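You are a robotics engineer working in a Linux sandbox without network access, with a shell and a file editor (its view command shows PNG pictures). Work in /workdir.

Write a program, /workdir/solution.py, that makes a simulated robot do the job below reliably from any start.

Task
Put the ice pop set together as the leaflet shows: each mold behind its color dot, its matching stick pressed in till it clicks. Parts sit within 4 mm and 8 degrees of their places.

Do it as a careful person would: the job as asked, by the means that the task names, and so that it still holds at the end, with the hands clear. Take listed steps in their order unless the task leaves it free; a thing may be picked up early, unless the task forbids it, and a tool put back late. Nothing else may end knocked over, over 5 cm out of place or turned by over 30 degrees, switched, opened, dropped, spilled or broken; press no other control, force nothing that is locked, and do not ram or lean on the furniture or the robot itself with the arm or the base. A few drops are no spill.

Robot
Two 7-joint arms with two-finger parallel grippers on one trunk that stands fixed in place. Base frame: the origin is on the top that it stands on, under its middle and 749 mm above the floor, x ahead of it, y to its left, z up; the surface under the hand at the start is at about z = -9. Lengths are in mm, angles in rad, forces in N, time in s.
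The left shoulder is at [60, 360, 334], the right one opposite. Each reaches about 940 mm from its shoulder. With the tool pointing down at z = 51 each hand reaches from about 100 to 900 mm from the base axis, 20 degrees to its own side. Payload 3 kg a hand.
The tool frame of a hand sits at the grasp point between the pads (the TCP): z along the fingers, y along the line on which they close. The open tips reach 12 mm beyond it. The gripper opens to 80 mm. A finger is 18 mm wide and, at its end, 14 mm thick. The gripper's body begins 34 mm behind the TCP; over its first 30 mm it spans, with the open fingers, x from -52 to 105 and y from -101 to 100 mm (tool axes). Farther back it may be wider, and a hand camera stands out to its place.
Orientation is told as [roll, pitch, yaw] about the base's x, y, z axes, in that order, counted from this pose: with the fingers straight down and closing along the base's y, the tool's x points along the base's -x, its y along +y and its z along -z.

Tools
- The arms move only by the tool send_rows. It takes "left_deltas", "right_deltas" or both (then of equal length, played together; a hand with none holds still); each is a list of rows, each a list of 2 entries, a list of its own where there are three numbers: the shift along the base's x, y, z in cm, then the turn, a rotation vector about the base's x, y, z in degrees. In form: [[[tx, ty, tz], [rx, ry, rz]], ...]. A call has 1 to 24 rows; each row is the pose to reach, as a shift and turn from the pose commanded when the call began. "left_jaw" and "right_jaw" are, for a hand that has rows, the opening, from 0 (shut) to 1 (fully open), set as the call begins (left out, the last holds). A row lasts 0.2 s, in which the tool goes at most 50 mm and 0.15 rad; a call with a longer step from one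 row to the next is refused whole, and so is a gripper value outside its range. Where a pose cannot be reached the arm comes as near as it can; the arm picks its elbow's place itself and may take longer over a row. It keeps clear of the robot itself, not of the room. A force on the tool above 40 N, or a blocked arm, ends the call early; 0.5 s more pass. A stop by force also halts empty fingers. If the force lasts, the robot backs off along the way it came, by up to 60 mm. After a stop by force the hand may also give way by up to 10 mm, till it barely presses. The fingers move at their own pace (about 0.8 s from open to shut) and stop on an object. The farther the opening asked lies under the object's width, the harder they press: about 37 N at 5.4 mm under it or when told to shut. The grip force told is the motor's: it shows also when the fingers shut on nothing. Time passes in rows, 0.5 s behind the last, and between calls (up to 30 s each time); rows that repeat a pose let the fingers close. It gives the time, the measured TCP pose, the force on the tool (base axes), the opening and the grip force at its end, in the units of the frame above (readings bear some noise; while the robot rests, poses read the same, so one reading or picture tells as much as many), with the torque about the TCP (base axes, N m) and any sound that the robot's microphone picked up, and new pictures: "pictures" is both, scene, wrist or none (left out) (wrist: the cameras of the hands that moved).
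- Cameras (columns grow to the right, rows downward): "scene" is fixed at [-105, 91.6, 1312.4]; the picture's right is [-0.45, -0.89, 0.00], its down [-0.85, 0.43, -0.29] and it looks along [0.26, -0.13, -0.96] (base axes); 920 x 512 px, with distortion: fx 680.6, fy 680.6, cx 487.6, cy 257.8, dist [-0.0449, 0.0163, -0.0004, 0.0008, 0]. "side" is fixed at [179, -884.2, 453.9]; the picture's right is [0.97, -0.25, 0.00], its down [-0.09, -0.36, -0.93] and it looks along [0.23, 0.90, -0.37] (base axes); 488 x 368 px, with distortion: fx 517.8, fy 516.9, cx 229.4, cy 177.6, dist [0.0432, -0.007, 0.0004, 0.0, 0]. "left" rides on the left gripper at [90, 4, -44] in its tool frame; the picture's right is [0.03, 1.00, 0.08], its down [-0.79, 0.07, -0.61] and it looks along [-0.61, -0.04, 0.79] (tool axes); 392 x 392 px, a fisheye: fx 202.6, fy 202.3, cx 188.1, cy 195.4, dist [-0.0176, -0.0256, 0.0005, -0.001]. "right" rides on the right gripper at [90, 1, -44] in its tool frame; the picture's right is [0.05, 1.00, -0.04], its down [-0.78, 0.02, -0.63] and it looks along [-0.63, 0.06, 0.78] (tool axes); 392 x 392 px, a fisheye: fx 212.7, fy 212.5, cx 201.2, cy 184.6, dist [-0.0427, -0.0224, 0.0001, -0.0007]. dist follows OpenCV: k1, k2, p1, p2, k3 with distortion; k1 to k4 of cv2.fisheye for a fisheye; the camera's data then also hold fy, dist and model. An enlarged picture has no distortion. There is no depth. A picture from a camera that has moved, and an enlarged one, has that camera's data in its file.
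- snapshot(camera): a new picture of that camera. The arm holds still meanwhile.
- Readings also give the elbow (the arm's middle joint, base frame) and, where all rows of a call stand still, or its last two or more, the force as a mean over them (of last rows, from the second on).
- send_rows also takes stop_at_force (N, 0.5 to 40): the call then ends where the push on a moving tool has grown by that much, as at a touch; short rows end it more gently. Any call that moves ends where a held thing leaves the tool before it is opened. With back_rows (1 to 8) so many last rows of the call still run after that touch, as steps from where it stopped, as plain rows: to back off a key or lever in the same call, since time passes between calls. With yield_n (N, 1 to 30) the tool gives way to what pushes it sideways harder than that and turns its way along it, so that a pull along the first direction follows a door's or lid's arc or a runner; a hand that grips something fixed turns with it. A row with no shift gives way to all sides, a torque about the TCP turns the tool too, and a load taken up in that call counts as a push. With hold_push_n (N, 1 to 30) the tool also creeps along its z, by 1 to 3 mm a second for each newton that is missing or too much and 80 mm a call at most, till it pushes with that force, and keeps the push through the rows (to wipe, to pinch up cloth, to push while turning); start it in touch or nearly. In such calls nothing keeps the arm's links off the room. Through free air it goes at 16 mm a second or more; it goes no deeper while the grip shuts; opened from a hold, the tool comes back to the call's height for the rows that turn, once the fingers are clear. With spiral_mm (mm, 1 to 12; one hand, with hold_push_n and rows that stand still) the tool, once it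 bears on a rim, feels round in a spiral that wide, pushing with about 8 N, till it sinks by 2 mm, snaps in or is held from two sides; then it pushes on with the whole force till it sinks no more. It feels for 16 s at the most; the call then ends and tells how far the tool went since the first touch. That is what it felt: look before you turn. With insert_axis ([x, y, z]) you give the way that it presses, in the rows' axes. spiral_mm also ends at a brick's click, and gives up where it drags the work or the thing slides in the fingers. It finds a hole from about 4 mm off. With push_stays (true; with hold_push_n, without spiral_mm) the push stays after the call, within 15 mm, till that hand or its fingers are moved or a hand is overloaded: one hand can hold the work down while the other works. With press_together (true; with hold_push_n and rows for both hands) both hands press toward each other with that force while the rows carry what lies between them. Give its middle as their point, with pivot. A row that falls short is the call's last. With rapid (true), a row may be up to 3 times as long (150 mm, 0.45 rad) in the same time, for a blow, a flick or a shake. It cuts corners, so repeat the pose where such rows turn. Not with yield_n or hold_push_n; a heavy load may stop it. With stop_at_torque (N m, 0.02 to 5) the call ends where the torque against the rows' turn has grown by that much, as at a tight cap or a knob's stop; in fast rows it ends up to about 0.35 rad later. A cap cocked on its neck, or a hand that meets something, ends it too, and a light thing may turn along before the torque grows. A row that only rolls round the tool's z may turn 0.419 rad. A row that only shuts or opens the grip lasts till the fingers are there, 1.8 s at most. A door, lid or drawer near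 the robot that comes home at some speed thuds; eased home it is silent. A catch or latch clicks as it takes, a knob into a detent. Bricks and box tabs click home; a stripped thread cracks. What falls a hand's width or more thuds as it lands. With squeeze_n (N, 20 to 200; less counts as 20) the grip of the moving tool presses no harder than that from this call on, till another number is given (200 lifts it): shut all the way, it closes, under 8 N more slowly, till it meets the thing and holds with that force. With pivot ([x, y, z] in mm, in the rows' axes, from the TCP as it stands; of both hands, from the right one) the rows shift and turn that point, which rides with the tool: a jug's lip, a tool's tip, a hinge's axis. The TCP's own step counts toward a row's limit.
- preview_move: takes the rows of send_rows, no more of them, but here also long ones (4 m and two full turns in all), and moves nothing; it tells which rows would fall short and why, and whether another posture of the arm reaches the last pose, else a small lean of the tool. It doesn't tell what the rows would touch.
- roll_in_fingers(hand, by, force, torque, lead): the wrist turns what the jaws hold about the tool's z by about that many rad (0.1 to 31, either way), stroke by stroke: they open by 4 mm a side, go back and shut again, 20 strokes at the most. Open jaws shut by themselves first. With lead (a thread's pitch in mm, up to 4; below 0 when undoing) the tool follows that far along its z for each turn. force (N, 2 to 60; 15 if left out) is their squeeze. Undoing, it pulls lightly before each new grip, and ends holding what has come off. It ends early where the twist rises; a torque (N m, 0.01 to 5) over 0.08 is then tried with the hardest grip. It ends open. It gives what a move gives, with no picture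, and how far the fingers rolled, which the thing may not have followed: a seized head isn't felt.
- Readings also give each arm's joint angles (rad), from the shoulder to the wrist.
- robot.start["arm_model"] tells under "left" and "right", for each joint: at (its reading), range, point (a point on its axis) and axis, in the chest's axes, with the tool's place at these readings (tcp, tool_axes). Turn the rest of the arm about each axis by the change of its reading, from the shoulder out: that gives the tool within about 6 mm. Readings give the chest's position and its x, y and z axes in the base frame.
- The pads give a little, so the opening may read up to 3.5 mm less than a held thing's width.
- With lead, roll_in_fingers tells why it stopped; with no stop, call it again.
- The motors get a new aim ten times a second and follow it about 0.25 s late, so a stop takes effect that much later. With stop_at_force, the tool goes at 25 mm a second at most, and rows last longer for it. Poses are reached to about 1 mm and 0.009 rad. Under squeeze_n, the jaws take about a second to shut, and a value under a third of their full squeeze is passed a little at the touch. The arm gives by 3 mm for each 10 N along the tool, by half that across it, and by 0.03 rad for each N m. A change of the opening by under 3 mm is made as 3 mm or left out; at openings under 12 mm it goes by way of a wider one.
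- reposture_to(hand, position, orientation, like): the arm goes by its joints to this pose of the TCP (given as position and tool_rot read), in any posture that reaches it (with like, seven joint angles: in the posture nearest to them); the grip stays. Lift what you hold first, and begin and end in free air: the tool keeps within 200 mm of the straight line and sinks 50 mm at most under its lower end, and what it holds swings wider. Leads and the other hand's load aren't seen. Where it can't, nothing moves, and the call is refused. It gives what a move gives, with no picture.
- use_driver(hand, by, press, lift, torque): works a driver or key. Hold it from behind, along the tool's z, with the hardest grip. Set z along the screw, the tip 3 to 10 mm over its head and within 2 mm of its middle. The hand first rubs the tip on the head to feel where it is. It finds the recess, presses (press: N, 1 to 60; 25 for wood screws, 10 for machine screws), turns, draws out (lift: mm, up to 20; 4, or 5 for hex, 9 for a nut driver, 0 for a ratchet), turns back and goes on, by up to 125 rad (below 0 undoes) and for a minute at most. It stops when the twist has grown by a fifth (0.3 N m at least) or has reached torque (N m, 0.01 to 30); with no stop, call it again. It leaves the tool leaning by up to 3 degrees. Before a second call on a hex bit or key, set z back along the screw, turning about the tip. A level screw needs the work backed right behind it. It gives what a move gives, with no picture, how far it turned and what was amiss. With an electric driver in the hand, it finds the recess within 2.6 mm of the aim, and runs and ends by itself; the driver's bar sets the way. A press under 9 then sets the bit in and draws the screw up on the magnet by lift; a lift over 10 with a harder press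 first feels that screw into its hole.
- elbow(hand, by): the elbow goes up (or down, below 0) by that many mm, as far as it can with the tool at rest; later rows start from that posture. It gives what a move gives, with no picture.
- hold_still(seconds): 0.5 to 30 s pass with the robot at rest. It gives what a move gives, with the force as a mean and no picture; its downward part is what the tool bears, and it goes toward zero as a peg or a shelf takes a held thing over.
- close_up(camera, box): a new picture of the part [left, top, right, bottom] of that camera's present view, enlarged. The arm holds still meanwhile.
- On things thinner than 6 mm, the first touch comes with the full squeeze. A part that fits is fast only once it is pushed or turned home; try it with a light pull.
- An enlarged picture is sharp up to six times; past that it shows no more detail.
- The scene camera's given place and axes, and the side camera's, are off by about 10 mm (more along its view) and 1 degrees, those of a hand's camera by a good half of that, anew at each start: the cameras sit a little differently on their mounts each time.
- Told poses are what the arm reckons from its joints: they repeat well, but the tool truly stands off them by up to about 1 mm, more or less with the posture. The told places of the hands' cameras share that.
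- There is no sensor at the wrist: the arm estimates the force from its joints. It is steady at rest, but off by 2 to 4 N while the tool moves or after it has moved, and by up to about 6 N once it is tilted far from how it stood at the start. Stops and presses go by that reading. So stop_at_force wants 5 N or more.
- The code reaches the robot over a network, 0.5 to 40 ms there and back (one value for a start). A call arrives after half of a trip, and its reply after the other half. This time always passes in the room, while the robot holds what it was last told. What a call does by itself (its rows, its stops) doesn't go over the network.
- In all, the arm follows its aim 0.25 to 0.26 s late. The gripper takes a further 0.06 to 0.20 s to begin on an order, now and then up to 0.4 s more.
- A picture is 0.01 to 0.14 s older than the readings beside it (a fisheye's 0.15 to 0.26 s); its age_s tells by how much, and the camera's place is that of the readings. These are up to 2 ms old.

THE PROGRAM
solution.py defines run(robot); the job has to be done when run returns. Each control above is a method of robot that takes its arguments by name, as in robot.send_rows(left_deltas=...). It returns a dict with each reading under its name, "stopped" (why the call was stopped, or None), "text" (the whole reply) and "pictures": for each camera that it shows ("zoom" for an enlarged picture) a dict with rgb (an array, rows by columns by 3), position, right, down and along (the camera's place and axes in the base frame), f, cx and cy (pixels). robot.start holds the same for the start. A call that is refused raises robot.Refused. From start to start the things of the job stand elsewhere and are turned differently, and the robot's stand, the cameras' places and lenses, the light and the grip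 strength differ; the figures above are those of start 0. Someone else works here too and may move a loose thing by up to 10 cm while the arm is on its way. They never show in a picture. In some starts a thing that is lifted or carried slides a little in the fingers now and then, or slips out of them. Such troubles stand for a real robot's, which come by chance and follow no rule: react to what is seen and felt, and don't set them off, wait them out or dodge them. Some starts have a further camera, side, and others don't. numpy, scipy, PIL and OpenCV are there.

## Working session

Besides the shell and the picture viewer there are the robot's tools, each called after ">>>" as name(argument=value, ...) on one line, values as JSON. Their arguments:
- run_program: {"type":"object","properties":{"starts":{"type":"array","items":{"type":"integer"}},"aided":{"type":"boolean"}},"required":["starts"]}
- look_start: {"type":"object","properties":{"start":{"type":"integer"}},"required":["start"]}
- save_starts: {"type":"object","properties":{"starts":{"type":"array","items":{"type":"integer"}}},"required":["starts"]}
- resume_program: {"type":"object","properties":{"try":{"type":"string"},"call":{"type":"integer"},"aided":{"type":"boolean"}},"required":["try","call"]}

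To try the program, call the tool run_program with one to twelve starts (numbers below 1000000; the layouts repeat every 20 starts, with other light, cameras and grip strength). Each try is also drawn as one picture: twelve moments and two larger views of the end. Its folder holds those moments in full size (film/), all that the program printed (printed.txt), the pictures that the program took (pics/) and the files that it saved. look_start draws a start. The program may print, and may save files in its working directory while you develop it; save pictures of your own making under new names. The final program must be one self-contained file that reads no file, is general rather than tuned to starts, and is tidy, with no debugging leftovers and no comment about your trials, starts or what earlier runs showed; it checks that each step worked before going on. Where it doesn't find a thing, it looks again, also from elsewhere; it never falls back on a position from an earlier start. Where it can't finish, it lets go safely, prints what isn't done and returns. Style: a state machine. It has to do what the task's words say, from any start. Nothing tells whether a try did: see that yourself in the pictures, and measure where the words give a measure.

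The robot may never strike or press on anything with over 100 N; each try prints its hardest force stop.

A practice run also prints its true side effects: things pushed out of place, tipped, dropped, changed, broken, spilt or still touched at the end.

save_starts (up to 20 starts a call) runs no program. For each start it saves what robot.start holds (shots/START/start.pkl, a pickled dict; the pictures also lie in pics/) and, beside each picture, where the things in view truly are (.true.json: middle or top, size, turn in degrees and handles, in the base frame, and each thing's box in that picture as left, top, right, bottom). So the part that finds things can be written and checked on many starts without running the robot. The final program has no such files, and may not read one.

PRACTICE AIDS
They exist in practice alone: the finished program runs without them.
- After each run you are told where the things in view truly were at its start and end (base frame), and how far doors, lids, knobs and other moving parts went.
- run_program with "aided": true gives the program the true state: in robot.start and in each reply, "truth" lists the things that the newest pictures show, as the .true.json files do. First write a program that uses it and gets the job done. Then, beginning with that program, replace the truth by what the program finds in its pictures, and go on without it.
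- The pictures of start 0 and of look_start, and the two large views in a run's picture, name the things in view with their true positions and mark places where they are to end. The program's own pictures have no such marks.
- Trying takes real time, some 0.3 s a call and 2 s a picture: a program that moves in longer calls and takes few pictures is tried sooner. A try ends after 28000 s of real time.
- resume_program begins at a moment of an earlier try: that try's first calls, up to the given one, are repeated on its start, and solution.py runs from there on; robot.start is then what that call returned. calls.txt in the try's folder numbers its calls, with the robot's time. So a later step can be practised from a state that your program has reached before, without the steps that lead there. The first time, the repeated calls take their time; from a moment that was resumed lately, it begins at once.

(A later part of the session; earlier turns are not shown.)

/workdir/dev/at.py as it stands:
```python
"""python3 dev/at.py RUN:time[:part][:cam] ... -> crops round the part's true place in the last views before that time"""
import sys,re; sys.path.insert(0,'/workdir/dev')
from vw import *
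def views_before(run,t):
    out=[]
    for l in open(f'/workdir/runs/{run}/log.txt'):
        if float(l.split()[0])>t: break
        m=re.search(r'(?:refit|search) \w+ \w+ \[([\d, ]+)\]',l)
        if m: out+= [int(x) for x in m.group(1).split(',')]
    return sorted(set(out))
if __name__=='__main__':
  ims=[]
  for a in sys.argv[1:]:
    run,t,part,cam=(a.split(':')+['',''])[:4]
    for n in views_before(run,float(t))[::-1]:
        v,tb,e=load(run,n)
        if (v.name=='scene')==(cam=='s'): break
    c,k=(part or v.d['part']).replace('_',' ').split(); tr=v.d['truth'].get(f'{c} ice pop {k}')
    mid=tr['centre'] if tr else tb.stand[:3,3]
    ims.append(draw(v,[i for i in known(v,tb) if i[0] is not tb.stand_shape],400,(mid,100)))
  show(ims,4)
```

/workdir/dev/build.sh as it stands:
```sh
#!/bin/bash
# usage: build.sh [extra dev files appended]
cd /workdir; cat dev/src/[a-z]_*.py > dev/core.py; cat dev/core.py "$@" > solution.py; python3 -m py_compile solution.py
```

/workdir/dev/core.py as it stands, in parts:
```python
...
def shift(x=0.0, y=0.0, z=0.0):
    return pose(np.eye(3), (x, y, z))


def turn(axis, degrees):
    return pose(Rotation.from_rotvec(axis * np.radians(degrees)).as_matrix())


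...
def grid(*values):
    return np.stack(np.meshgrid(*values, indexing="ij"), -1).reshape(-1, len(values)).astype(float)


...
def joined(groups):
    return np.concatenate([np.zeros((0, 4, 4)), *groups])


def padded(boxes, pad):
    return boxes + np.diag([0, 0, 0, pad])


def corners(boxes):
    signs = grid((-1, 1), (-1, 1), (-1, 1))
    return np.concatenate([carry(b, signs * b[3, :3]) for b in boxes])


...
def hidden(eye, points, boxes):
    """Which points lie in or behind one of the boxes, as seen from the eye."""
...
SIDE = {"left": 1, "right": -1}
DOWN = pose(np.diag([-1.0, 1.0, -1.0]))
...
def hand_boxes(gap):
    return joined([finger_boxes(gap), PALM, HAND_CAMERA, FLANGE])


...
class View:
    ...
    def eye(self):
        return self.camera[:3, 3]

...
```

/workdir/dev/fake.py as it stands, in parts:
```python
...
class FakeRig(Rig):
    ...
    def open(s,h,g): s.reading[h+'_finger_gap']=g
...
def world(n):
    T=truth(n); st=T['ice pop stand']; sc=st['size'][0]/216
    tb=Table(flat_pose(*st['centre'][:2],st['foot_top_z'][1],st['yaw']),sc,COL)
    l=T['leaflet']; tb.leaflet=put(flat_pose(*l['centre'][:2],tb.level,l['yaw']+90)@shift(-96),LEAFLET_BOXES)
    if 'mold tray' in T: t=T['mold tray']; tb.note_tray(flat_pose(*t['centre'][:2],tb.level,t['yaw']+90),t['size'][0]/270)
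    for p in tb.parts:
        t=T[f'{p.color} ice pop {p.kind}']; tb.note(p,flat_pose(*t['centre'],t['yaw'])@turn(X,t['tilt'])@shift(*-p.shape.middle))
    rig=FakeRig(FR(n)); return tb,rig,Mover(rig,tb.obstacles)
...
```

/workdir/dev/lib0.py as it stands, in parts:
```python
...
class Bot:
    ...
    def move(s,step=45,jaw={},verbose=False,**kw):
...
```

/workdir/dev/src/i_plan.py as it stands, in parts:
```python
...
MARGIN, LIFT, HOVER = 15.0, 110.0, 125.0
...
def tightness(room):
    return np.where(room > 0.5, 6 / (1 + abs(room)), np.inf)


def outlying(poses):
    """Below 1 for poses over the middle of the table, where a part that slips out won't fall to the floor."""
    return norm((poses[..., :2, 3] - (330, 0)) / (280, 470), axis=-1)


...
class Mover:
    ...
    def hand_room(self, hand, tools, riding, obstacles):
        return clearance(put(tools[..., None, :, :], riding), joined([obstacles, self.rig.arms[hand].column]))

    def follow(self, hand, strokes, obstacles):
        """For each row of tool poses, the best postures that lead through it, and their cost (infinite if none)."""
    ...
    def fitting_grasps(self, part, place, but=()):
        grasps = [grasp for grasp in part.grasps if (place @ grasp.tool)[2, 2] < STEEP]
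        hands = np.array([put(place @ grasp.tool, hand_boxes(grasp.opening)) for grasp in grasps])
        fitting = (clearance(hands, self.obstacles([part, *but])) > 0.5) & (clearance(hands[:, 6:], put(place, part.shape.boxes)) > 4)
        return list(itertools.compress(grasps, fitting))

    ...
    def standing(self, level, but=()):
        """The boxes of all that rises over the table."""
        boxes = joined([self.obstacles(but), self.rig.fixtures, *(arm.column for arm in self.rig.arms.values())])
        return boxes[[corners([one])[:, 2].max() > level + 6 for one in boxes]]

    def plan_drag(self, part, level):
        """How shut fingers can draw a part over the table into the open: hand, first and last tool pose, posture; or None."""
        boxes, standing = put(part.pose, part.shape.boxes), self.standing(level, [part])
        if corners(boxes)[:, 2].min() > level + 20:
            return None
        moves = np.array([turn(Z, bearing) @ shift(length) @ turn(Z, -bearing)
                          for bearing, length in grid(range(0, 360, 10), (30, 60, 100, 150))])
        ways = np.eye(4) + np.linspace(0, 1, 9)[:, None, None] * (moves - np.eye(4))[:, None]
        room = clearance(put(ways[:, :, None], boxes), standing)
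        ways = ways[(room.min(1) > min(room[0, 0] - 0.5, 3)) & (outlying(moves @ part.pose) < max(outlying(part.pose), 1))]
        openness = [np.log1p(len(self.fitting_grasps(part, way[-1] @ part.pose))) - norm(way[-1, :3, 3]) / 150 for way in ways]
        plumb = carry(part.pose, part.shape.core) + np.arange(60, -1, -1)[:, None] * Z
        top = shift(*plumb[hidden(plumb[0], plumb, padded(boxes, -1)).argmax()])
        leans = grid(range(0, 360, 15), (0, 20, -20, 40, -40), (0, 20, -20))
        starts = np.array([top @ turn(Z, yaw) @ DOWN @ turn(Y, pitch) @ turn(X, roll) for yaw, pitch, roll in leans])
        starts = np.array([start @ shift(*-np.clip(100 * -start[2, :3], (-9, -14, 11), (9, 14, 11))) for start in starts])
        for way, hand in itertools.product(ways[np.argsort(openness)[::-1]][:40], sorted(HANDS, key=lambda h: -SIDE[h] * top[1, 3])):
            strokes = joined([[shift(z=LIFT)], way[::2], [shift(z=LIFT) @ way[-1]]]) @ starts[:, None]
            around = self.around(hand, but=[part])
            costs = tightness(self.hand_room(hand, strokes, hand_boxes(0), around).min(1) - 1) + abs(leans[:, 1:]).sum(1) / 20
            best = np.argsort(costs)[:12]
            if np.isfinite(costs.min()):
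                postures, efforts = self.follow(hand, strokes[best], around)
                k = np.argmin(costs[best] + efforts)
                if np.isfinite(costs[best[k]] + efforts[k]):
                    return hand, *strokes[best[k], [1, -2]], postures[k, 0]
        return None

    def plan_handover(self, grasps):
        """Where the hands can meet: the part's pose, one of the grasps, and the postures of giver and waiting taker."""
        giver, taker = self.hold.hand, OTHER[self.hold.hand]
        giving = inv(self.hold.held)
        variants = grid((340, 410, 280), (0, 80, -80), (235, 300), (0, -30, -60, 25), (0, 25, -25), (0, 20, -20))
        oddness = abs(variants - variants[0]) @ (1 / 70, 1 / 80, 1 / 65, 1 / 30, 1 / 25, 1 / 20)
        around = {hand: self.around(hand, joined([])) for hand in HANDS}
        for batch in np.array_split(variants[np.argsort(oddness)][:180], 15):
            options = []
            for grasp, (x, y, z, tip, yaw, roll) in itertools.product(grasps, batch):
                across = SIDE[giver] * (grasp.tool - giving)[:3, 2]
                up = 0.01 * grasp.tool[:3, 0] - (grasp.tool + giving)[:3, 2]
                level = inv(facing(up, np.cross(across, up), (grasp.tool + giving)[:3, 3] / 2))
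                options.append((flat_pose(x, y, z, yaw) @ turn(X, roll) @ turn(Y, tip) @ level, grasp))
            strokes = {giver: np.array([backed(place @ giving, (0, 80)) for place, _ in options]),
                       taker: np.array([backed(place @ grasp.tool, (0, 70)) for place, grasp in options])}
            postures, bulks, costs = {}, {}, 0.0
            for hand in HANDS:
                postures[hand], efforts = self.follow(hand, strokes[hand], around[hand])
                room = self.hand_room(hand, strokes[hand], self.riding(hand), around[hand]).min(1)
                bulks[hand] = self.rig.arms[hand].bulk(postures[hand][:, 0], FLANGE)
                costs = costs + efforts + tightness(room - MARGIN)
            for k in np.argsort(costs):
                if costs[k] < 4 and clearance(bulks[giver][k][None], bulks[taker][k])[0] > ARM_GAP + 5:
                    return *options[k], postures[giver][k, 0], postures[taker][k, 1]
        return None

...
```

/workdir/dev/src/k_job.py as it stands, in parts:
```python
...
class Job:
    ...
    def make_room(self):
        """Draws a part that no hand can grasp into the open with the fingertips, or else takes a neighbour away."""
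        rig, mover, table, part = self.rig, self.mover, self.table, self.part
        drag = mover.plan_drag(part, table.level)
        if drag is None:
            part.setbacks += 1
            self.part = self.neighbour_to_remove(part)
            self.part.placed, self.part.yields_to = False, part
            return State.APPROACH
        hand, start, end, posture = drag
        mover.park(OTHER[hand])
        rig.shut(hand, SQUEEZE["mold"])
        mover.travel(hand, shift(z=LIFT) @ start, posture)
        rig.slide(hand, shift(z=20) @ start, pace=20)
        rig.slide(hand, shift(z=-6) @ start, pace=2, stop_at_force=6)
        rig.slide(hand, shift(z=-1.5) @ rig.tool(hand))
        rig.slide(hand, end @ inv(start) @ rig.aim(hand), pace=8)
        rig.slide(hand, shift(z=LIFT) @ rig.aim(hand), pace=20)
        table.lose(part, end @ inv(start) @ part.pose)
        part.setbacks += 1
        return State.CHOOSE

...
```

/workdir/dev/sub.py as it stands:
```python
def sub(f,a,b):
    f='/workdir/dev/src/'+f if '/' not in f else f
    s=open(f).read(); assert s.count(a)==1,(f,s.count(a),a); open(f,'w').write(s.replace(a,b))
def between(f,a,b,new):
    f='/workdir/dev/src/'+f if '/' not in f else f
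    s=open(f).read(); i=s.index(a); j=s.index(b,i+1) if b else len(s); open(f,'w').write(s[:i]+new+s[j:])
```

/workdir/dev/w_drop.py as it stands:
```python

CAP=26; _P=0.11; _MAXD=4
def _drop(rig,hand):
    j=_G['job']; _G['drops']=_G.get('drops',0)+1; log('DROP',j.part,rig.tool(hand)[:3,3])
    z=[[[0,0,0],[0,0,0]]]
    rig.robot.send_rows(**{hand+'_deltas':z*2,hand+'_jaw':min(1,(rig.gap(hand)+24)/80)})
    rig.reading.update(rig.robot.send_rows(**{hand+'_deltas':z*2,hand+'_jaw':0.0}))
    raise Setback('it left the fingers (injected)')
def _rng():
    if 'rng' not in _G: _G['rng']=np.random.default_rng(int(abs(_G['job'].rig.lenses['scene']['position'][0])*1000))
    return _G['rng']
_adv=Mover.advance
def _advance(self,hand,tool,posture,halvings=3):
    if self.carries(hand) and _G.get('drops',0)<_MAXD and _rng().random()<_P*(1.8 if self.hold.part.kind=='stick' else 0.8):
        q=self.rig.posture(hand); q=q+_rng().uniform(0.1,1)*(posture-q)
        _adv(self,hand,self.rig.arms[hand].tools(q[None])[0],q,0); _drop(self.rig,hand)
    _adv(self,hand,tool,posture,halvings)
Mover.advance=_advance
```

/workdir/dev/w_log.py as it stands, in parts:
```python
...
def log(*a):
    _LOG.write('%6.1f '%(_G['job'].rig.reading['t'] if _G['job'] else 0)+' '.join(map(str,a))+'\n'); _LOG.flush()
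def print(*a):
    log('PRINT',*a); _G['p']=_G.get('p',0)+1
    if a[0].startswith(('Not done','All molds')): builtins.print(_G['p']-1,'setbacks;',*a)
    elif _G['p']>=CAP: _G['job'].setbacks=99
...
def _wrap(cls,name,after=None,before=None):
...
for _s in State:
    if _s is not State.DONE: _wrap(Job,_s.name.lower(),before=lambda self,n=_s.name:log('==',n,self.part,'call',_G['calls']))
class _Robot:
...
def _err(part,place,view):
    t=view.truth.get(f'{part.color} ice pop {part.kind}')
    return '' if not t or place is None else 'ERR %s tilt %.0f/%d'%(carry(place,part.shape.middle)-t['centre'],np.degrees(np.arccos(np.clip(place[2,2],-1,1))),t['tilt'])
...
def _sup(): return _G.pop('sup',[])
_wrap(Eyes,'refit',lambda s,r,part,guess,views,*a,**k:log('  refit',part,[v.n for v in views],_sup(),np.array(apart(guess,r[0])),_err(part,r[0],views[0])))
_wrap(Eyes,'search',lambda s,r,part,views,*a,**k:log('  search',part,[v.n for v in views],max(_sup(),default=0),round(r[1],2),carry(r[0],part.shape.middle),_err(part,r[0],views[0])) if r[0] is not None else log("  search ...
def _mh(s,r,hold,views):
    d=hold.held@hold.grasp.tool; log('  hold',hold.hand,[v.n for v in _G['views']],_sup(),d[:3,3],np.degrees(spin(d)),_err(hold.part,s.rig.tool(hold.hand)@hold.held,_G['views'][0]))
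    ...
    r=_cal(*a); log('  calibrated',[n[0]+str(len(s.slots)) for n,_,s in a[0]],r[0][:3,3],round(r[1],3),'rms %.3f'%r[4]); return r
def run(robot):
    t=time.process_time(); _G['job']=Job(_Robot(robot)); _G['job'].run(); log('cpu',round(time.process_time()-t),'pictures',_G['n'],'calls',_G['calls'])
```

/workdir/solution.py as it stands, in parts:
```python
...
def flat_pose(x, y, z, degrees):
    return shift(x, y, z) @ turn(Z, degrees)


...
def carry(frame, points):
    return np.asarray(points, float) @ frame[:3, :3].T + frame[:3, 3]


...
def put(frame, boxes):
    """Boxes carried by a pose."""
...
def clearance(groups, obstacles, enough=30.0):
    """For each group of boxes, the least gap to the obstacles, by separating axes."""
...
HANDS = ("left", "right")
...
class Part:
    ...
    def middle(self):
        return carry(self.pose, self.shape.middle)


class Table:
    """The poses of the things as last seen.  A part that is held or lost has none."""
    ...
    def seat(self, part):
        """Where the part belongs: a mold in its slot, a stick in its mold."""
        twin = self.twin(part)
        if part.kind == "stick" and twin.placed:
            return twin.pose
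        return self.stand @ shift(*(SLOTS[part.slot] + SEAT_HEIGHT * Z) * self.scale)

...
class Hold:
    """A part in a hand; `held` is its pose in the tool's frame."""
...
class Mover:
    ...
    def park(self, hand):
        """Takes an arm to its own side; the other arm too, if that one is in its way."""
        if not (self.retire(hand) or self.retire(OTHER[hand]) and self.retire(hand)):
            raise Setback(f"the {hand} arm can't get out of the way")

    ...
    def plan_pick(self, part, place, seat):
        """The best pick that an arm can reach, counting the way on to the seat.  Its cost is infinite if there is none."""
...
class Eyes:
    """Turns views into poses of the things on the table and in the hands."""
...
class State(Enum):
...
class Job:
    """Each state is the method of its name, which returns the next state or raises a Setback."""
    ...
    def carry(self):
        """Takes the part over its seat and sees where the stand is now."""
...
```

```bash
cd /workdir/dev; python3 - <<'E'
from sub import *
f='/workdir/dev/w_log.py'
between(f,"_wrap(Eyes,'search'","def _mh(",'''def _found(tag):
    def f(s,r,part,views,*a,**k):
        views=views if isinstance(views,list) else [views]
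        log('  '+tag,part,[v.n for v in views],max(_sup(),default=0),round(r[1],2),*([carry(r[0],part.shape.middle),_err(part,r[0],views[0])] if r[0] is not None else [None]))
    return f
_wrap(Eyes,'spot',_found('spot')); _wrap(Eyes,'locate',_found('locate'))
_wrap(Mover,'plan_drag',lambda s,r,part,level:log('  drag',part,r and (r[0],r[1][:3,3],r[2][:3,3],r[1][:3,2].round(2).tolist())))
def _dump(j,n):
    if not j.table or n not in('CHOOSE','RECOVER','SEARCH','MAKE_ROOM','SURVEY'): return
    t,r,h=j.table,j.rig,j.mover.hold; ix=lambda p:None if p is None else t.parts.index(p)
    os.makedirs('s',exist_ok=True)
    pickle.dump(dict(state=n,n=_G['n'],calls=_G['calls'],drops=_G.get('drops',0),start=_G['start'],reading={k:v for k,v in r.reading.items() if k not in('pictures','truth')},
      rig=dict(aims=r.aims,clicks=r.clicks,mounts=r.mounts,whites=r.whites,offsets=r.offsets),
      table=dict(stand=t.stand,scale=t.scale,leaflet=t.leaflet,tray=t.tray,tray_frame=t.tray_frame),colors=[p.color for p in t.parts[:6]],
      parts=[dict(pose=p.pose,home=p.home,placed=p.placed,clicked=p.clicked,setbacks=p.setbacks,hints=p.hints) for p in t.parts],
      hues=j.eyes.hues,part=ix(j.part),hold=h and (h.hand,ix(h.part),h.part.grasps.index(h.grasp),h.held),parked=j.mover.parked,
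      job=dict(watchers=j.watchers,setbacks=j.setbacks,shaken=j.shaken)),open('s/%d_%s.pkl'%(_G['calls'],n),'wb'))
def _restore(robot,d):
    rb=_Robot(robot); rb.start=_G['start']=d['start']; j=Job(rb); _G.update(n=d['n'],calls=d['calls'],drops=99)
    j.rig.reading.update(d['reading']); vars(j.rig).update(d['rig'])
    t=j.table=Table(d['table']['stand'],d['table']['scale'],d['colors']); vars(t).update(d['table'])
    for p,q in zip(t.parts,d['parts']): vars(p).update(q)
    j.eyes=Eyes(j.rig,t,d['hues']); j.mover.obstacles=t.obstacles; j.mover.parked=d['parked']; vars(j).update(d['job'])
    j.part=None if d['part'] is None else t.parts[d['part']]; h=d['hold']
    if h: j.mover.hold=Hold(h[0],t.parts[h[1]],t.parts[h[1]].grasps[h[2]],h[3])
    j.calibrate=lambda:State[d['state']]
    return j
RESUME=None
''')
sub(f,"before=lambda self,n=_s.name:log('==',n,self.part,'call',_G['calls']))","before=lambda self,n=_s.name:(log('==',n,self.part,'call',_G['calls']),_dump(self,n)))")
between(f,"def run(robot):",None,'''def run(robot):
    t=time.process_time()
    if RESUME: _G['job']=_restore(robot,pickle.loads(__import__('base64').b64decode(RESUME)))
    else:
        _G['start']={k:v for k,v in robot.start.items() if k not in('pictures','truth')}
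        _G['start']['pictures']={n:{**p,'rgb':np.zeros(p['rgb'].shape[:2]+(0,),'u1')} for n,p in robot.start['pictures'].items()}
        _G['job']=Job(_Robot(robot))
    _G['job'].run(); log('cpu',round(time.process_time()-t),'pictures',_G['n'],'calls',_G['calls'])
''')
sub('/workdir/dev/at.py',"(?:refit|search)","(?:refit|search|spot|locate)")
E
cat > /workdir/dev/resume.sh <<'E'
#!/bin/bash
# usage: resume.sh RUN CALL_STATE [extras]  -> builds solution.py that resumes there
cd /workdir; r=$1; c=$2; shift; shift
echo "RESUME='$(base64 -w0 runs/$r/s/$c.pkl)'" > dev/w_res.py; dev/build.sh dev/w_log.py "$@" dev/w_res.py
E
chmod +x resume.sh; cd /workdir; dev/build.sh dev/w_log.py dev/w_drop.py
cat > dev/t_drag.py <<'E'
from fake import *
import time
for n in eval(sys.argv[1]):
    tb,rig,mv=world(n)
    for h in HANDS: mv.park(h)
    rng=np.random.default_rng(n); k=0; nog=0; tot=0
    while tot<25:
        p=tb.parts[rng.integers(12)]; old=p.pose
        rests=[r for r in p.shape.rests if abs(r[2,2])<0.5]
        pl=flat_pose(rng.uniform(120,620),rng.uniform(-450,450),tb.level,rng.uniform(0,360))@rests[rng.integers(len(rests))]
        if clearance(put(pl,p.shape.boxes)[None],mv.standing(tb.level,[p]))[0]<0: continue
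        tot+=1; p.pose=pl
        if not np.isfinite(mv.plan_pick(p,pl,tb.seat(p)).cost):
            t0=time.time(); d=mv.plan_drag(p,tb.level)
            print(n,p,p.middle.round(),d and (d[0],(d[2]-d[1])[:2,3].round(),d[1][:3,2].round(2),'then cost',mv.plan_pick(p,d[2]@inv(d[1])@pl,tb.seat(p)).cost),round(time.time()-t0,1),flush=True)
        p.pose=old
E
cd dev; timeout 500 python3 t_drag.py "[0,4,6]"
```

```text
0 orange stick [580. 284.  14.] ('left', array([-50.,  87.]), array([ 0.17, -0.62, -0.77]), 'then cost', np.float64(3.702926257358583)) 2.1
0 yellow mold [495. 261.   6.] ('left', array([-34.,  94.]), array([-0.  , -0.64, -0.77]), 'then cost', np.float64(5.8946640487568684)) 2.8
0 green stick [126. 224.  10.] ('left', array([-23.,  19.]), array([-0.49,  0.49, -0.72]), 'then cost', inf) 3.7
4 orange stick [ 442. -124.    9.] ('right', array([  5., -30.]), array([-0.09, -0.33, -0.94]), 'then cost', inf) 1.6
4 blue stick [442.  56.  14.] ('left', array([-21.,  56.]), array([ 0.,  0., -1.]), 'then cost', np.float64(5.473417966820674)) 1.5
4 yellow mold [ 204. -417.   10.] ('right', array([  5., -30.]), array([ 0.17,  0.3 , -0.94]), 'then cost', inf) 5.7
6 yellow stick [ 188. -282.   21.] ('right', array([-26.,  15.]), array([-0.19, -0.67, -0.72]), 'then cost', inf) 3.0
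6 yellow stick [ 502. -238.   21.] ('right', array([ -26., -148.]), array([ 0.,  0., -1.]), 'then cost', np.float64(2.554215970116042)) 3.3
6 green mold [ 233. -296.   24.] ('right', array([-64.,  77.]), array([-0.32, -0.34, -0.88]), 'then cost', inf) 7.4
6 orange mold [209. -77.  24.] ('right', array([-30.,   5.]), array([ 0.,  0., -1.]), 'then cost', np.float64(6.094605565679399)) 3.3
6 orange stick [ 196. -405.   16.] None 23.5
6 orange stick [ 157. -299.   11.] None 22.1
```

```bash
cd /workdir/dev; python3 - <<'E'
from sub import *
between('i_plan.py',"    def plan_drag(self","    def plan_handover(",'''    def ways_out(self, part, level):
        """Rows of shifts that take a lying part over the table without pushing anything, to the most open places first."""
        boxes = put(part.pose, part.shape.boxes)
        moves = np.array([turn(Z, bearing) @ shift(length) @ turn(Z, -bearing)
                          for bearing, length in grid(range(0, 360, 10), (30, 60, 100, 150))])
        ways = np.eye(4) + np.linspace(0, 1, 9)[:, None, None] * (moves - np.eye(4))[:, None]
        room = clearance(put(ways[:, :, None], boxes), self.standing(level, [part]), enough=90)
        free = (room.min(1) > min(room[0, 0] - 0.5, 3)) & (outlying(moves @ part.pose) < max(outlying(part.pose), 1))
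        openness = [np.log1p(len(self.fitting_grasps(part, move @ part.pose))) - norm(move[:3, 3]) / 150 for move in moves[free]]
        return ways[free][np.argsort(openness + room[free, -1] / 30)[::-1]]

    def plan_drag(self, part, seat, level):
        """How shut fingers can draw a part to where it can be picked: hand, first and last tool pose, posture; or None."""
        boxes = put(part.pose, part.shape.boxes)
        if corners(boxes)[:, 2].min() > level + 20:
            return None
        plumb = carry(part.pose, part.shape.core) + np.arange(60, -1, -1)[:, None] * Z
        top = shift(*plumb[hidden(plumb[0], plumb, padded(boxes, -1)).argmax()])
        leans = grid(range(0, 360, 15), (0, 20, -20, 40, -40), (0, 20, -20))
        starts = np.array([top @ turn(Z, yaw) @ DOWN @ turn(Y, pitch) @ turn(X, roll) for yaw, pitch, roll in leans])
        # The fingertips bear on the part with their lowest corner.
        starts = np.array([start @ shift(*-np.clip(100 * -start[2, :3], (-9, -14, 11), (9, 14, 11))) for start in starts])
        hands = sorted(HANDS, key=lambda hand: -SIDE[hand] * top[1, 3])
        for way, hand in itertools.product(self.ways_out(part, level)[:30], hands):
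            strokes = joined([[shift(z=LIFT)], way[::2], [shift(z=LIFT) @ way[-1]]]) @ starts[:, None]
            around = self.around(hand, but=[part])
            costs = tightness(self.hand_room(hand, strokes, hand_boxes(0), around).min(1) - 1) + abs(leans[:, 1:]).sum(1) / 20
            if np.isfinite(costs.min()):
                best = np.argsort(costs)[:24]
                postures, efforts = self.follow(hand, strokes[best], around)
                k = np.argmin(costs[best] + efforts)
                if np.isfinite(costs[best[k]] + efforts[k]) and np.isfinite(self.plan_pick(part, way[-1] @ part.pose, seat).cost):
                    return hand, *strokes[best[k], [1, -2]], postures[k, 0]
        return None

''')
sub('k_job.py',"mover.plan_drag(part, table.level)","mover.plan_drag(part, table.seat(part), table.level)")
sub('/workdir/dev/w_log.py',"lambda s,r,part,level:log('  drag'","lambda s,r,part,*a:log('  drag'")
sub('/workdir/dev/t_drag.py',"mv.plan_drag(p,tb.level)","mv.plan_drag(p,tb.seat(p),tb.level)")
E
cd /workdir; dev/build.sh dev/w_log.py dev/w_drop.py; cd dev;  timeout 500 python3 t_drag.py "[0,4,6]"
```

```text
0 orange stick [580. 284.  14.] ('left', array([-50.,  87.]), array([ 0.17, -0.62, -0.77]), 'then cost', np.float64(3.702926257358583)) 2.5
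0 yellow mold [495. 261.   6.] ('left', array([-34.,  94.]), array([-0.  , -0.64, -0.77]), 'then cost', np.float64(5.8946640487568684)) 4.2
0 green stick [126. 224.  10.] ('left', array([-46., -39.]), array([-0.3 , -0.17, -0.94]), 'then cost', np.float64(22.3259201275386)) 4.6
4 orange stick [ 442. -124.    9.] None 18.5
4 blue stick [442.  56.  14.] ('left', array([-21.,  56.]), array([ 0.,  0., -1.]), 'then cost', np.float64(5.473417966820674)) 1.9
4 yellow mold [ 204. -417.   10.] ('right', array([ 64., -77.]), array([-0.49,  0.49, -0.72]), 'then cost', np.float64(8.622597951252983)) 18.8
6 yellow stick [ 188. -282.   21.] ('right', array([-75., 130.]), array([-0.6 , -0.34, -0.72]), 'then cost', np.float64(7.751296503366597)) 6.3
6 yellow stick [ 502. -238.   21.] ('right', array([ -26., -148.]), array([ 0.,  0., -1.]), 'then cost', np.float64(2.554215970116042)) 3.9
6 green mold [ 233. -296.   24.] ('right', array([-75., 130.]), array([-0.32, -0.34, -0.88]), 'then cost', np.float64(7.863444737735123)) 8.5
6 orange mold [209. -77.  24.] ('left', array([-64., -77.]), array([ 0.,  0., -1.]), 'then cost', np.float64(7.531498905064004)) 7.2
6 orange stick [ 196. -405.   16.] None 21.4
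6 orange stick [ 157. -299.   11.] None 17.0
```

>>> run_program(starts=[40,44,46,48,51,58], aided=true)

```text
start 40: the program ran to its end; ended at 1411 s after 1083 calls; force stops 0; side effects: none; picture: runs/021_start40/film.png
truly, at the start (base frame, mm): ice pop stand middle [311.0, -37.0, 16.0], turned -168.0 degrees; red ice pop mold middle [243.0, 175.0, 7.0], turned 105.0 degrees; orange ice pop mold middle [381.0, 115.0, 7.0], turned 130.0 degrees; yellow ice pop mold middle [343.0, 201.0, 7.0], turned 121.0 degrees; green ice pop mold middle [339.0, 297.0, 7.0], turned -76.0 degrees; blue ice pop mold middle [264.0, 96.0, 7.0], turned 62.0 degrees; purple ice pop mold middle [223.0, 255.0, 7.0], turned 105.0 degrees; red ice pop stick middle [497.0, -389.0, 54.0], turned -66.0 degrees; orange ice pop stick middle [383.0, -277.0, 54.0], turned -75.0 degrees; yellow ice pop stick middle [401.0, -343.0, 54.0], turned 105.0 degrees; green ice pop stick middle [479.0, -322.0, 54.0], turned -75.0 degrees; blue ice pop stick middle [461.0, -255.0, 54.0], turned 106.0 degrees; purple ice pop stick middle [419.0, -410.0, 54.0], turned 119.0 degrees; leaflet middle [603.0, 40.0, 124.0], turned -75.0 degrees; bamboo drying board middle [440.0, -333.0, 24.0], turned -75.0 degrees; mold tray middle [303.0, 191.0, -2.0], turned -75.0 degrees
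truly, at the end (base frame, mm): ice pop stand middle [310.0, -37.0, 16.0], turned -167.0 degrees; red ice pop mold middle [382.0, -53.0, 39.0], turned 12.0 degrees; orange ice pop mold middle [317.0, -68.0, 39.0], turned -168.0 degrees; yellow ice pop mold middle [251.0, -83.0, 39.0], turned 13.0 degrees; green ice pop mold middle [370.0, 9.0, 39.0], turned -167.0 degrees; blue ice pop mold middle [303.0, -6.0, 39.0], turned 13.0 degrees; purple ice pop mold middle [239.0, -21.0, 39.0], turned 12.0 degrees; red ice pop stick middle [383.0, -53.0, 73.0], turned 11.0 degrees; orange ice pop stick middle [317.0, -68.0, 73.0], turned 12.0 degrees; yellow ice pop stick middle [252.0, -83.0, 72.0], turned -167.0 degrees; green ice pop stick middle [370.0, 9.0, 73.0], turned 14.0 degrees; blue ice pop stick middle [303.0, -6.0, 73.0], turned -167.0 degrees; purple ice pop stick middle [239.0, -21.0, 72.0], turned 12.0 degrees; bamboo drying board middle [440.0, -333.0, 24.0], turned -75.0 degrees
5 setbacks; All molds are in the stand and all sticks have clicked.

start 44: the program ran to its end; ended at 1745 s after 1274 calls; force stops 0; side effects: none; picture: runs/021_start44/film.png
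truly, at the start (base frame, mm): ice pop stand middle [291.0, -2.0, 20.0], turned 4.0 degrees; red ice pop mold middle [274.0, 303.0, 11.0], turned 90.0 degrees; orange ice pop mold middle [403.0, 224.0, 11.0], turned -75.0 degrees; yellow ice pop mold middle [385.0, 384.0, 11.0], turned -104.0 degrees; green ice pop mold middle [269.0, 231.0, 11.0], turned -98.0 degrees; blue ice pop mold middle [413.0, 299.0, 11.0], turned -91.0 degrees; purple ice pop mold middle [275.0, 382.0, 11.0], turned 90.0 degrees; red ice pop stick middle [283.0, -176.0, 60.0], turned -90.0 degrees; orange ice pop stick middle [284.0, -249.0, 60.0], turned -93.0 degrees; yellow ice pop stick middle [367.0, -320.0, 60.0], turned -95.0 degrees; green ice pop stick middle [367.0, -176.0, 60.0], turned 90.0 degrees; blue ice pop stick middle [283.0, -320.0, 60.0], turned -90.0 degrees; purple ice pop stick middle [367.0, -248.0, 60.0], turned 90.0 degrees; leaflet middle [586.0, 21.0, 127.0], turned -92.0 degrees; bamboo drying board middle [325.0, -248.0, 29.0], turned -90.0 degrees; mold tray middle [334.0, 302.0, 2.0], turned -90.0 degrees
truly, at the end (base frame, mm): ice pop stand middle [291.0, -2.0, 20.0], turned 4.0 degrees; red ice pop mold middle [220.0, 26.0, 44.0], turned 4.0 degrees; orange ice pop mold middle [289.0, 31.0, 44.0], turned 3.0 degrees; yellow ice pop mold middle [358.0, 36.0, 44.0], turned 4.0 degrees; green ice pop mold middle [223.0, -41.0, 44.0], turned -176.0 degrees; blue ice pop mold middle [294.0, -33.0, 44.0], turned 4.0 degrees; purple ice pop mold middle [362.0, -29.0, 44.0], turned -176.0 degrees; red ice pop stick middle [255.0, -10.0, 77.0], turned -85.0 degrees; orange ice pop stick middle [290.0, 31.0, 79.0], turned 3.0 degrees; yellow ice pop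 stick middle [358.0, 36.0, 79.0], turned 4.0 degrees; green ice pop stick middle [224.0, -40.0, 79.0], turned 4.0 degrees; blue ice pop stick middle [295.0, -33.0, 79.0], turned 4.0 degrees; purple ice pop stick middle [363.0, -29.0, 79.0], turned 3.0 degrees
5 setbacks; Not done: red stick.

start 46: the program ran to its end; ended at 979 s after 739 calls; force stops 0; side effects: none; picture: runs/021_start46/film.png
truly, at the start (base frame, mm): ice pop stand middle [320.0, 14.0, 22.0], turned 29.0 degrees; red ice pop mold middle [311.0, 273.0, 14.0], turned 91.0 degrees; orange ice pop mold middle [293.0, 202.0, 14.0], turned 90.0 degrees; yellow ice pop mold middle [445.0, 359.0, 14.0], turned 74.0 degrees; green ice pop mold middle [428.0, 281.0, 14.0], turned 97.0 degrees; blue ice pop mold middle [449.0, 190.0, 14.0], turned 53.0 degrees; purple ice pop mold middle [310.0, 355.0, 14.0], turned 91.0 degrees; red ice pop stick middle [411.0, -352.0, 61.0], turned -76.0 degrees; orange ice pop stick middle [328.0, -283.0, 61.0], turned 105.0 degrees; yellow ice pop stick middle [329.0, -353.0, 61.0], turned 91.0 degrees; green ice pop stick middle [327.0, -213.0, 61.0], turned -88.0 degrees; blue ice pop stick middle [410.0, -212.0, 61.0], turned 91.0 degrees; purple ice pop stick middle [411.0, -282.0, 61.0], turned 91.0 degrees; leaflet middle [630.0, -13.0, 130.0], turned -90.0 degrees; bamboo drying board middle [369.0, -282.0, 30.0], turned -89.0 degrees; mold tray middle [372.0, 274.0, 5.0], turned -89.0 degrees
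truly, at the end (base frame, mm): ice pop stand middle [321.0, 12.0, 22.0], turned 30.0 degrees; red ice pop mold middle [246.0, 6.0, 46.0], turned -150.0 degrees; orange ice pop mold middle [306.0, 39.0, 46.0], turned -150.0 degrees; yellow ice pop mold middle [364.0, 74.0, 46.0], turned 30.0 degrees; green ice pop mold middle [278.0, -50.0, 46.0], turned 29.0 degrees; blue ice pop mold middle [413.0, 392.0, 26.0], turned 131.0 degrees; purple ice pop mold middle [396.0, 18.0, 46.0], turned 30.0 degrees; red ice pop stick middle [329.0, -133.0, 17.0], turned 85.0 degrees; orange ice pop stick middle [306.0, 39.0, 80.0], turned 30.0 degrees; yellow ice pop stick middle [381.0, 352.0, 20.0], turned 147.0 degrees; green ice pop stick middle [327.0, -212.0, 61.0], turned -89.0 degrees; blue ice pop stick middle [410.0, -212.0, 61.0], turned 91.0 degrees; purple ice pop stick middle [410.0, -282.0, 61.0], turned 91.0 degrees
22 setbacks; Not done: blue mold, yellow stick, red stick, purple stick, blue stick, green stick.

start 48: the program ran to its end; ended at 1441 s after 1056 calls; force stops 0; side effects: none; picture: runs/021_start48/film.png
truly, at the start (base frame, mm): ice pop stand middle [326.0, 2.0, 19.0], turned 179.0 degrees; red ice pop mold middle [312.0, 272.0, 10.0], turned 86.0 degrees; orange ice pop mold middle [422.0, 332.0, 10.0], turned 112.0 degrees; yellow ice pop mold middle [428.0, 195.0, 10.0], turned -90.0 degrees; green ice pop mold middle [307.0, 175.0, 10.0], turned 89.0 degrees; blue ice pop mold middle [427.0, 263.0, 10.0], turned 101.0 degrees; purple ice pop mold middle [318.0, 350.0, 10.0], turned 86.0 degrees; red ice pop stick middle [240.0, -336.0, 60.0], turned -120.0 degrees; orange ice pop stick middle [360.0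, -219.0, 60.0], turned 59.0 degrees; yellow ice pop stick middle [259.0, -266.0, 60.0], turned -105.0 degrees; green ice pop stick middle [278.0, -197.0, 60.0], turned 89.0 degrees; blue ice pop stick middle [341.0, -289.0, 60.0], turned -102.0 degrees; purple ice pop stick middle [322.0, -359.0, 60.0], turned 80.0 degrees; leaflet middle [593.0, -47.0, 127.0], turned -93.0 degrees; bamboo drying board middle [300.0, -278.0, 28.0], turned -105.0 degrees; mold tray middle [370.0, 268.0, 1.0], turned -94.0 degrees
truly, at the end (base frame, mm): ice pop stand middle [326.0, 2.0, 19.0], turned 179.0 degrees; red ice pop mold middle [394.0, -32.0, 44.0], turned 179.0 degrees; orange ice pop mold middle [324.0, -30.0, 44.0], turned -1.0 degrees; yellow ice pop mold middle [254.0, -30.0, 44.0], turned -1.0 degrees; green ice pop mold middle [396.0, 35.0, 44.0], turned -1.0 degrees; blue ice pop mold middle [326.0, 36.0, 44.0], turned -2.0 degrees; purple ice pop mold middle [257.0, 37.0, 44.0], turned -1.0 degrees; red ice pop stick middle [395.0, -32.0, 79.0], turned 179.0 degrees; orange ice pop stick middle [325.0, -30.0, 79.0], turned -1.0 degrees; yellow ice pop stick middle [255.0, -30.0, 79.0], turned -1.0 degrees; green ice pop stick middle [397.0, 35.0, 79.0], turned -1.0 degrees; blue ice pop stick middle [326.0, 36.0, 79.0], turned 178.0 degrees; purple ice pop stick middle [258.0, 37.0, 79.0], turned 178.0 degrees
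4 setbacks; All molds are in the stand and all sticks have clicked.

start 51: the program ran to its end; ended at 1419 s after 1023 calls; force stops 0; side effects: none; picture: runs/021_start51/film.png
truly, at the start (base frame, mm): ice pop stand middle [362.0, -120.0, 14.0], turned 6.0 degrees; red ice pop mold middle [264.0, 196.0, 6.0], turned 96.0 degrees; orange ice pop mold middle [380.0, 116.0, 6.0], turned 94.0 degrees; yellow ice pop mold middle [382.0, 200.0, 6.0], turned -83.0 degrees; green ice pop mold middle [278.0, 101.0, 6.0], turned 130.0 degrees; blue ice pop mold middle [400.0, 280.0, 6.0], turned -132.0 degrees; purple ice pop mold middle [255.0, 282.0, 6.0], turned 96.0 degrees; red ice pop stick middle [323.0, -296.0, 52.0], turned 111.0 degrees; orange ice pop stick middle [357.0, -426.0, 52.0], turned 112.0 degrees; yellow ice pop stick middle [400.0, -276.0, 52.0], turned 105.0 degrees; green ice pop stick middle [433.0, -407.0, 52.0], turned -81.0 degrees; blue ice pop stick middle [417.0, -341.0, 52.0], turned -90.0 degrees; purple ice pop stick middle [340.0, -361.0, 52.0], turned 110.0 degrees; leaflet middle [613.0, -26.0, 123.0], turned -87.0 degrees; bamboo drying board middle [378.0, -351.0, 22.0], turned -75.0 degrees; mold tray middle [328.0, 203.0, -3.0], turned -84.0 degrees
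truly, at the end (base frame, mm): ice pop stand middle [362.0, -120.0, 14.0], turned 6.0 degrees; red ice pop mold middle [294.0, -96.0, 37.0], turned -174.0 degrees; orange ice pop mold middle [360.0, -89.0, 38.0], turned 6.0 degrees; yellow ice pop mold middle [424.0, -81.0, 37.0], turned -174.0 degrees; green ice pop mold middle [380.0, 386.0, 13.0], turned 31.0 degrees; blue ice pop mold middle [365.0, -150.0, 37.0], turned 6.0 degrees; purple ice pop mold middle [431.0, -143.0, 37.0], turned -174.0 degrees; red ice pop stick middle [294.0, -96.0, 70.0], turned -174.0 degrees; orange ice pop stick middle [359.0, -81.0, 69.0], turned -174.0 degrees; yellow ice pop stick middle [425.0, -81.0, 70.0], turned -173.0 degrees; green ice pop stick middle [434.0, -407.0, 52.0], turned -81.0 degrees; blue ice pop stick middle [417.0, -341.0, 52.0], turned -90.0 degrees; purple ice pop stick middle [340.0, -361.0, 52.0], turned 110.0 degrees; bamboo drying board middle [378.0, -351.0, 22.0], turned -75.0 degrees
23 setbacks; Not done: red mold, green mold, purple stick, blue stick, green stick.

start 58: the program ran to its end; ended at 1367 s after 1003 calls; force stops 0; side effects: none; picture: runs/021_start58/film.png
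truly, at the start (base frame, mm): ice pop stand middle [310.0, -93.0, 22.0], turned 5.0 degrees; red ice pop mold middle [313.0, 226.0, 14.0], turned 88.0 degrees; orange ice pop mold middle [431.0, 129.0, 14.0], turned -87.0 degrees; yellow ice pop mold middle [428.0, 222.0, 14.0], turned -113.0 degrees; green ice pop mold middle [415.0, 299.0, 14.0], turned -93.0 degrees; blue ice pop mold middle [315.0, 137.0, 14.0], turned 89.0 degrees; purple ice pop mold middle [316.0, 303.0, 14.0], turned 88.0 degrees; red ice pop stick middle [401.0, -320.0, 60.0], turned 64.0 degrees; orange ice pop stick middle [383.0, -385.0, 60.0], turned 75.0 degrees; yellow ice pop stick middle [306.0, -364.0, 60.0], turned 58.0 degrees; green ice pop stick middle [324.0, -299.0, 60.0], turned -105.0 degrees; blue ice pop stick middle [419.0, -254.0, 60.0], turned 58.0 degrees; purple ice pop stick middle [342.0, -233.0, 60.0], turned 84.0 degrees; bamboo drying board middle [363.0, -309.0, 30.0], turned -105.0 degrees; leaflet middle [618.0, -112.0, 131.0], turned -91.0 degrees; mold tray middle [370.0, 224.0, 6.0], turned -92.0 degrees
truly, at the end (base frame, mm): ice pop stand middle [310.0, -93.0, 22.0], turned 6.0 degrees; red ice pop mold middle [241.0, -69.0, 45.0], turned -175.0 degrees; orange ice pop mold middle [306.0, -62.0, 45.0], turned 6.0 degrees; yellow ice pop mold middle [372.0, -56.0, 45.0], turned 6.0 degrees; green ice pop mold middle [247.0, -131.0, 45.0], turned 5.0 degrees; blue ice pop mold middle [313.0, -123.0, 45.0], turned 6.0 degrees; purple ice pop mold middle [378.0, -117.0, 45.0], turned -175.0 degrees; red ice pop stick middle [241.0, -69.0, 79.0], turned 5.0 degrees; orange ice pop stick middle [306.0, -62.0, 78.0], turned -175.0 degrees; yellow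 ice pop stick middle [372.0, -56.0, 78.0], turned 6.0 degrees; green ice pop stick middle [247.0, -131.0, 78.0], turned -175.0 degrees; blue ice pop stick middle [314.0, -123.0, 78.0], turned 6.0 degrees; purple ice pop stick middle [378.0, -117.0, 78.0], turned 5.0 degrees; bamboo drying board middle [362.0, -309.0, 30.0], turned -105.0 degrees
4 setbacks; All molds are in the stand and all sticks have clicked.
```

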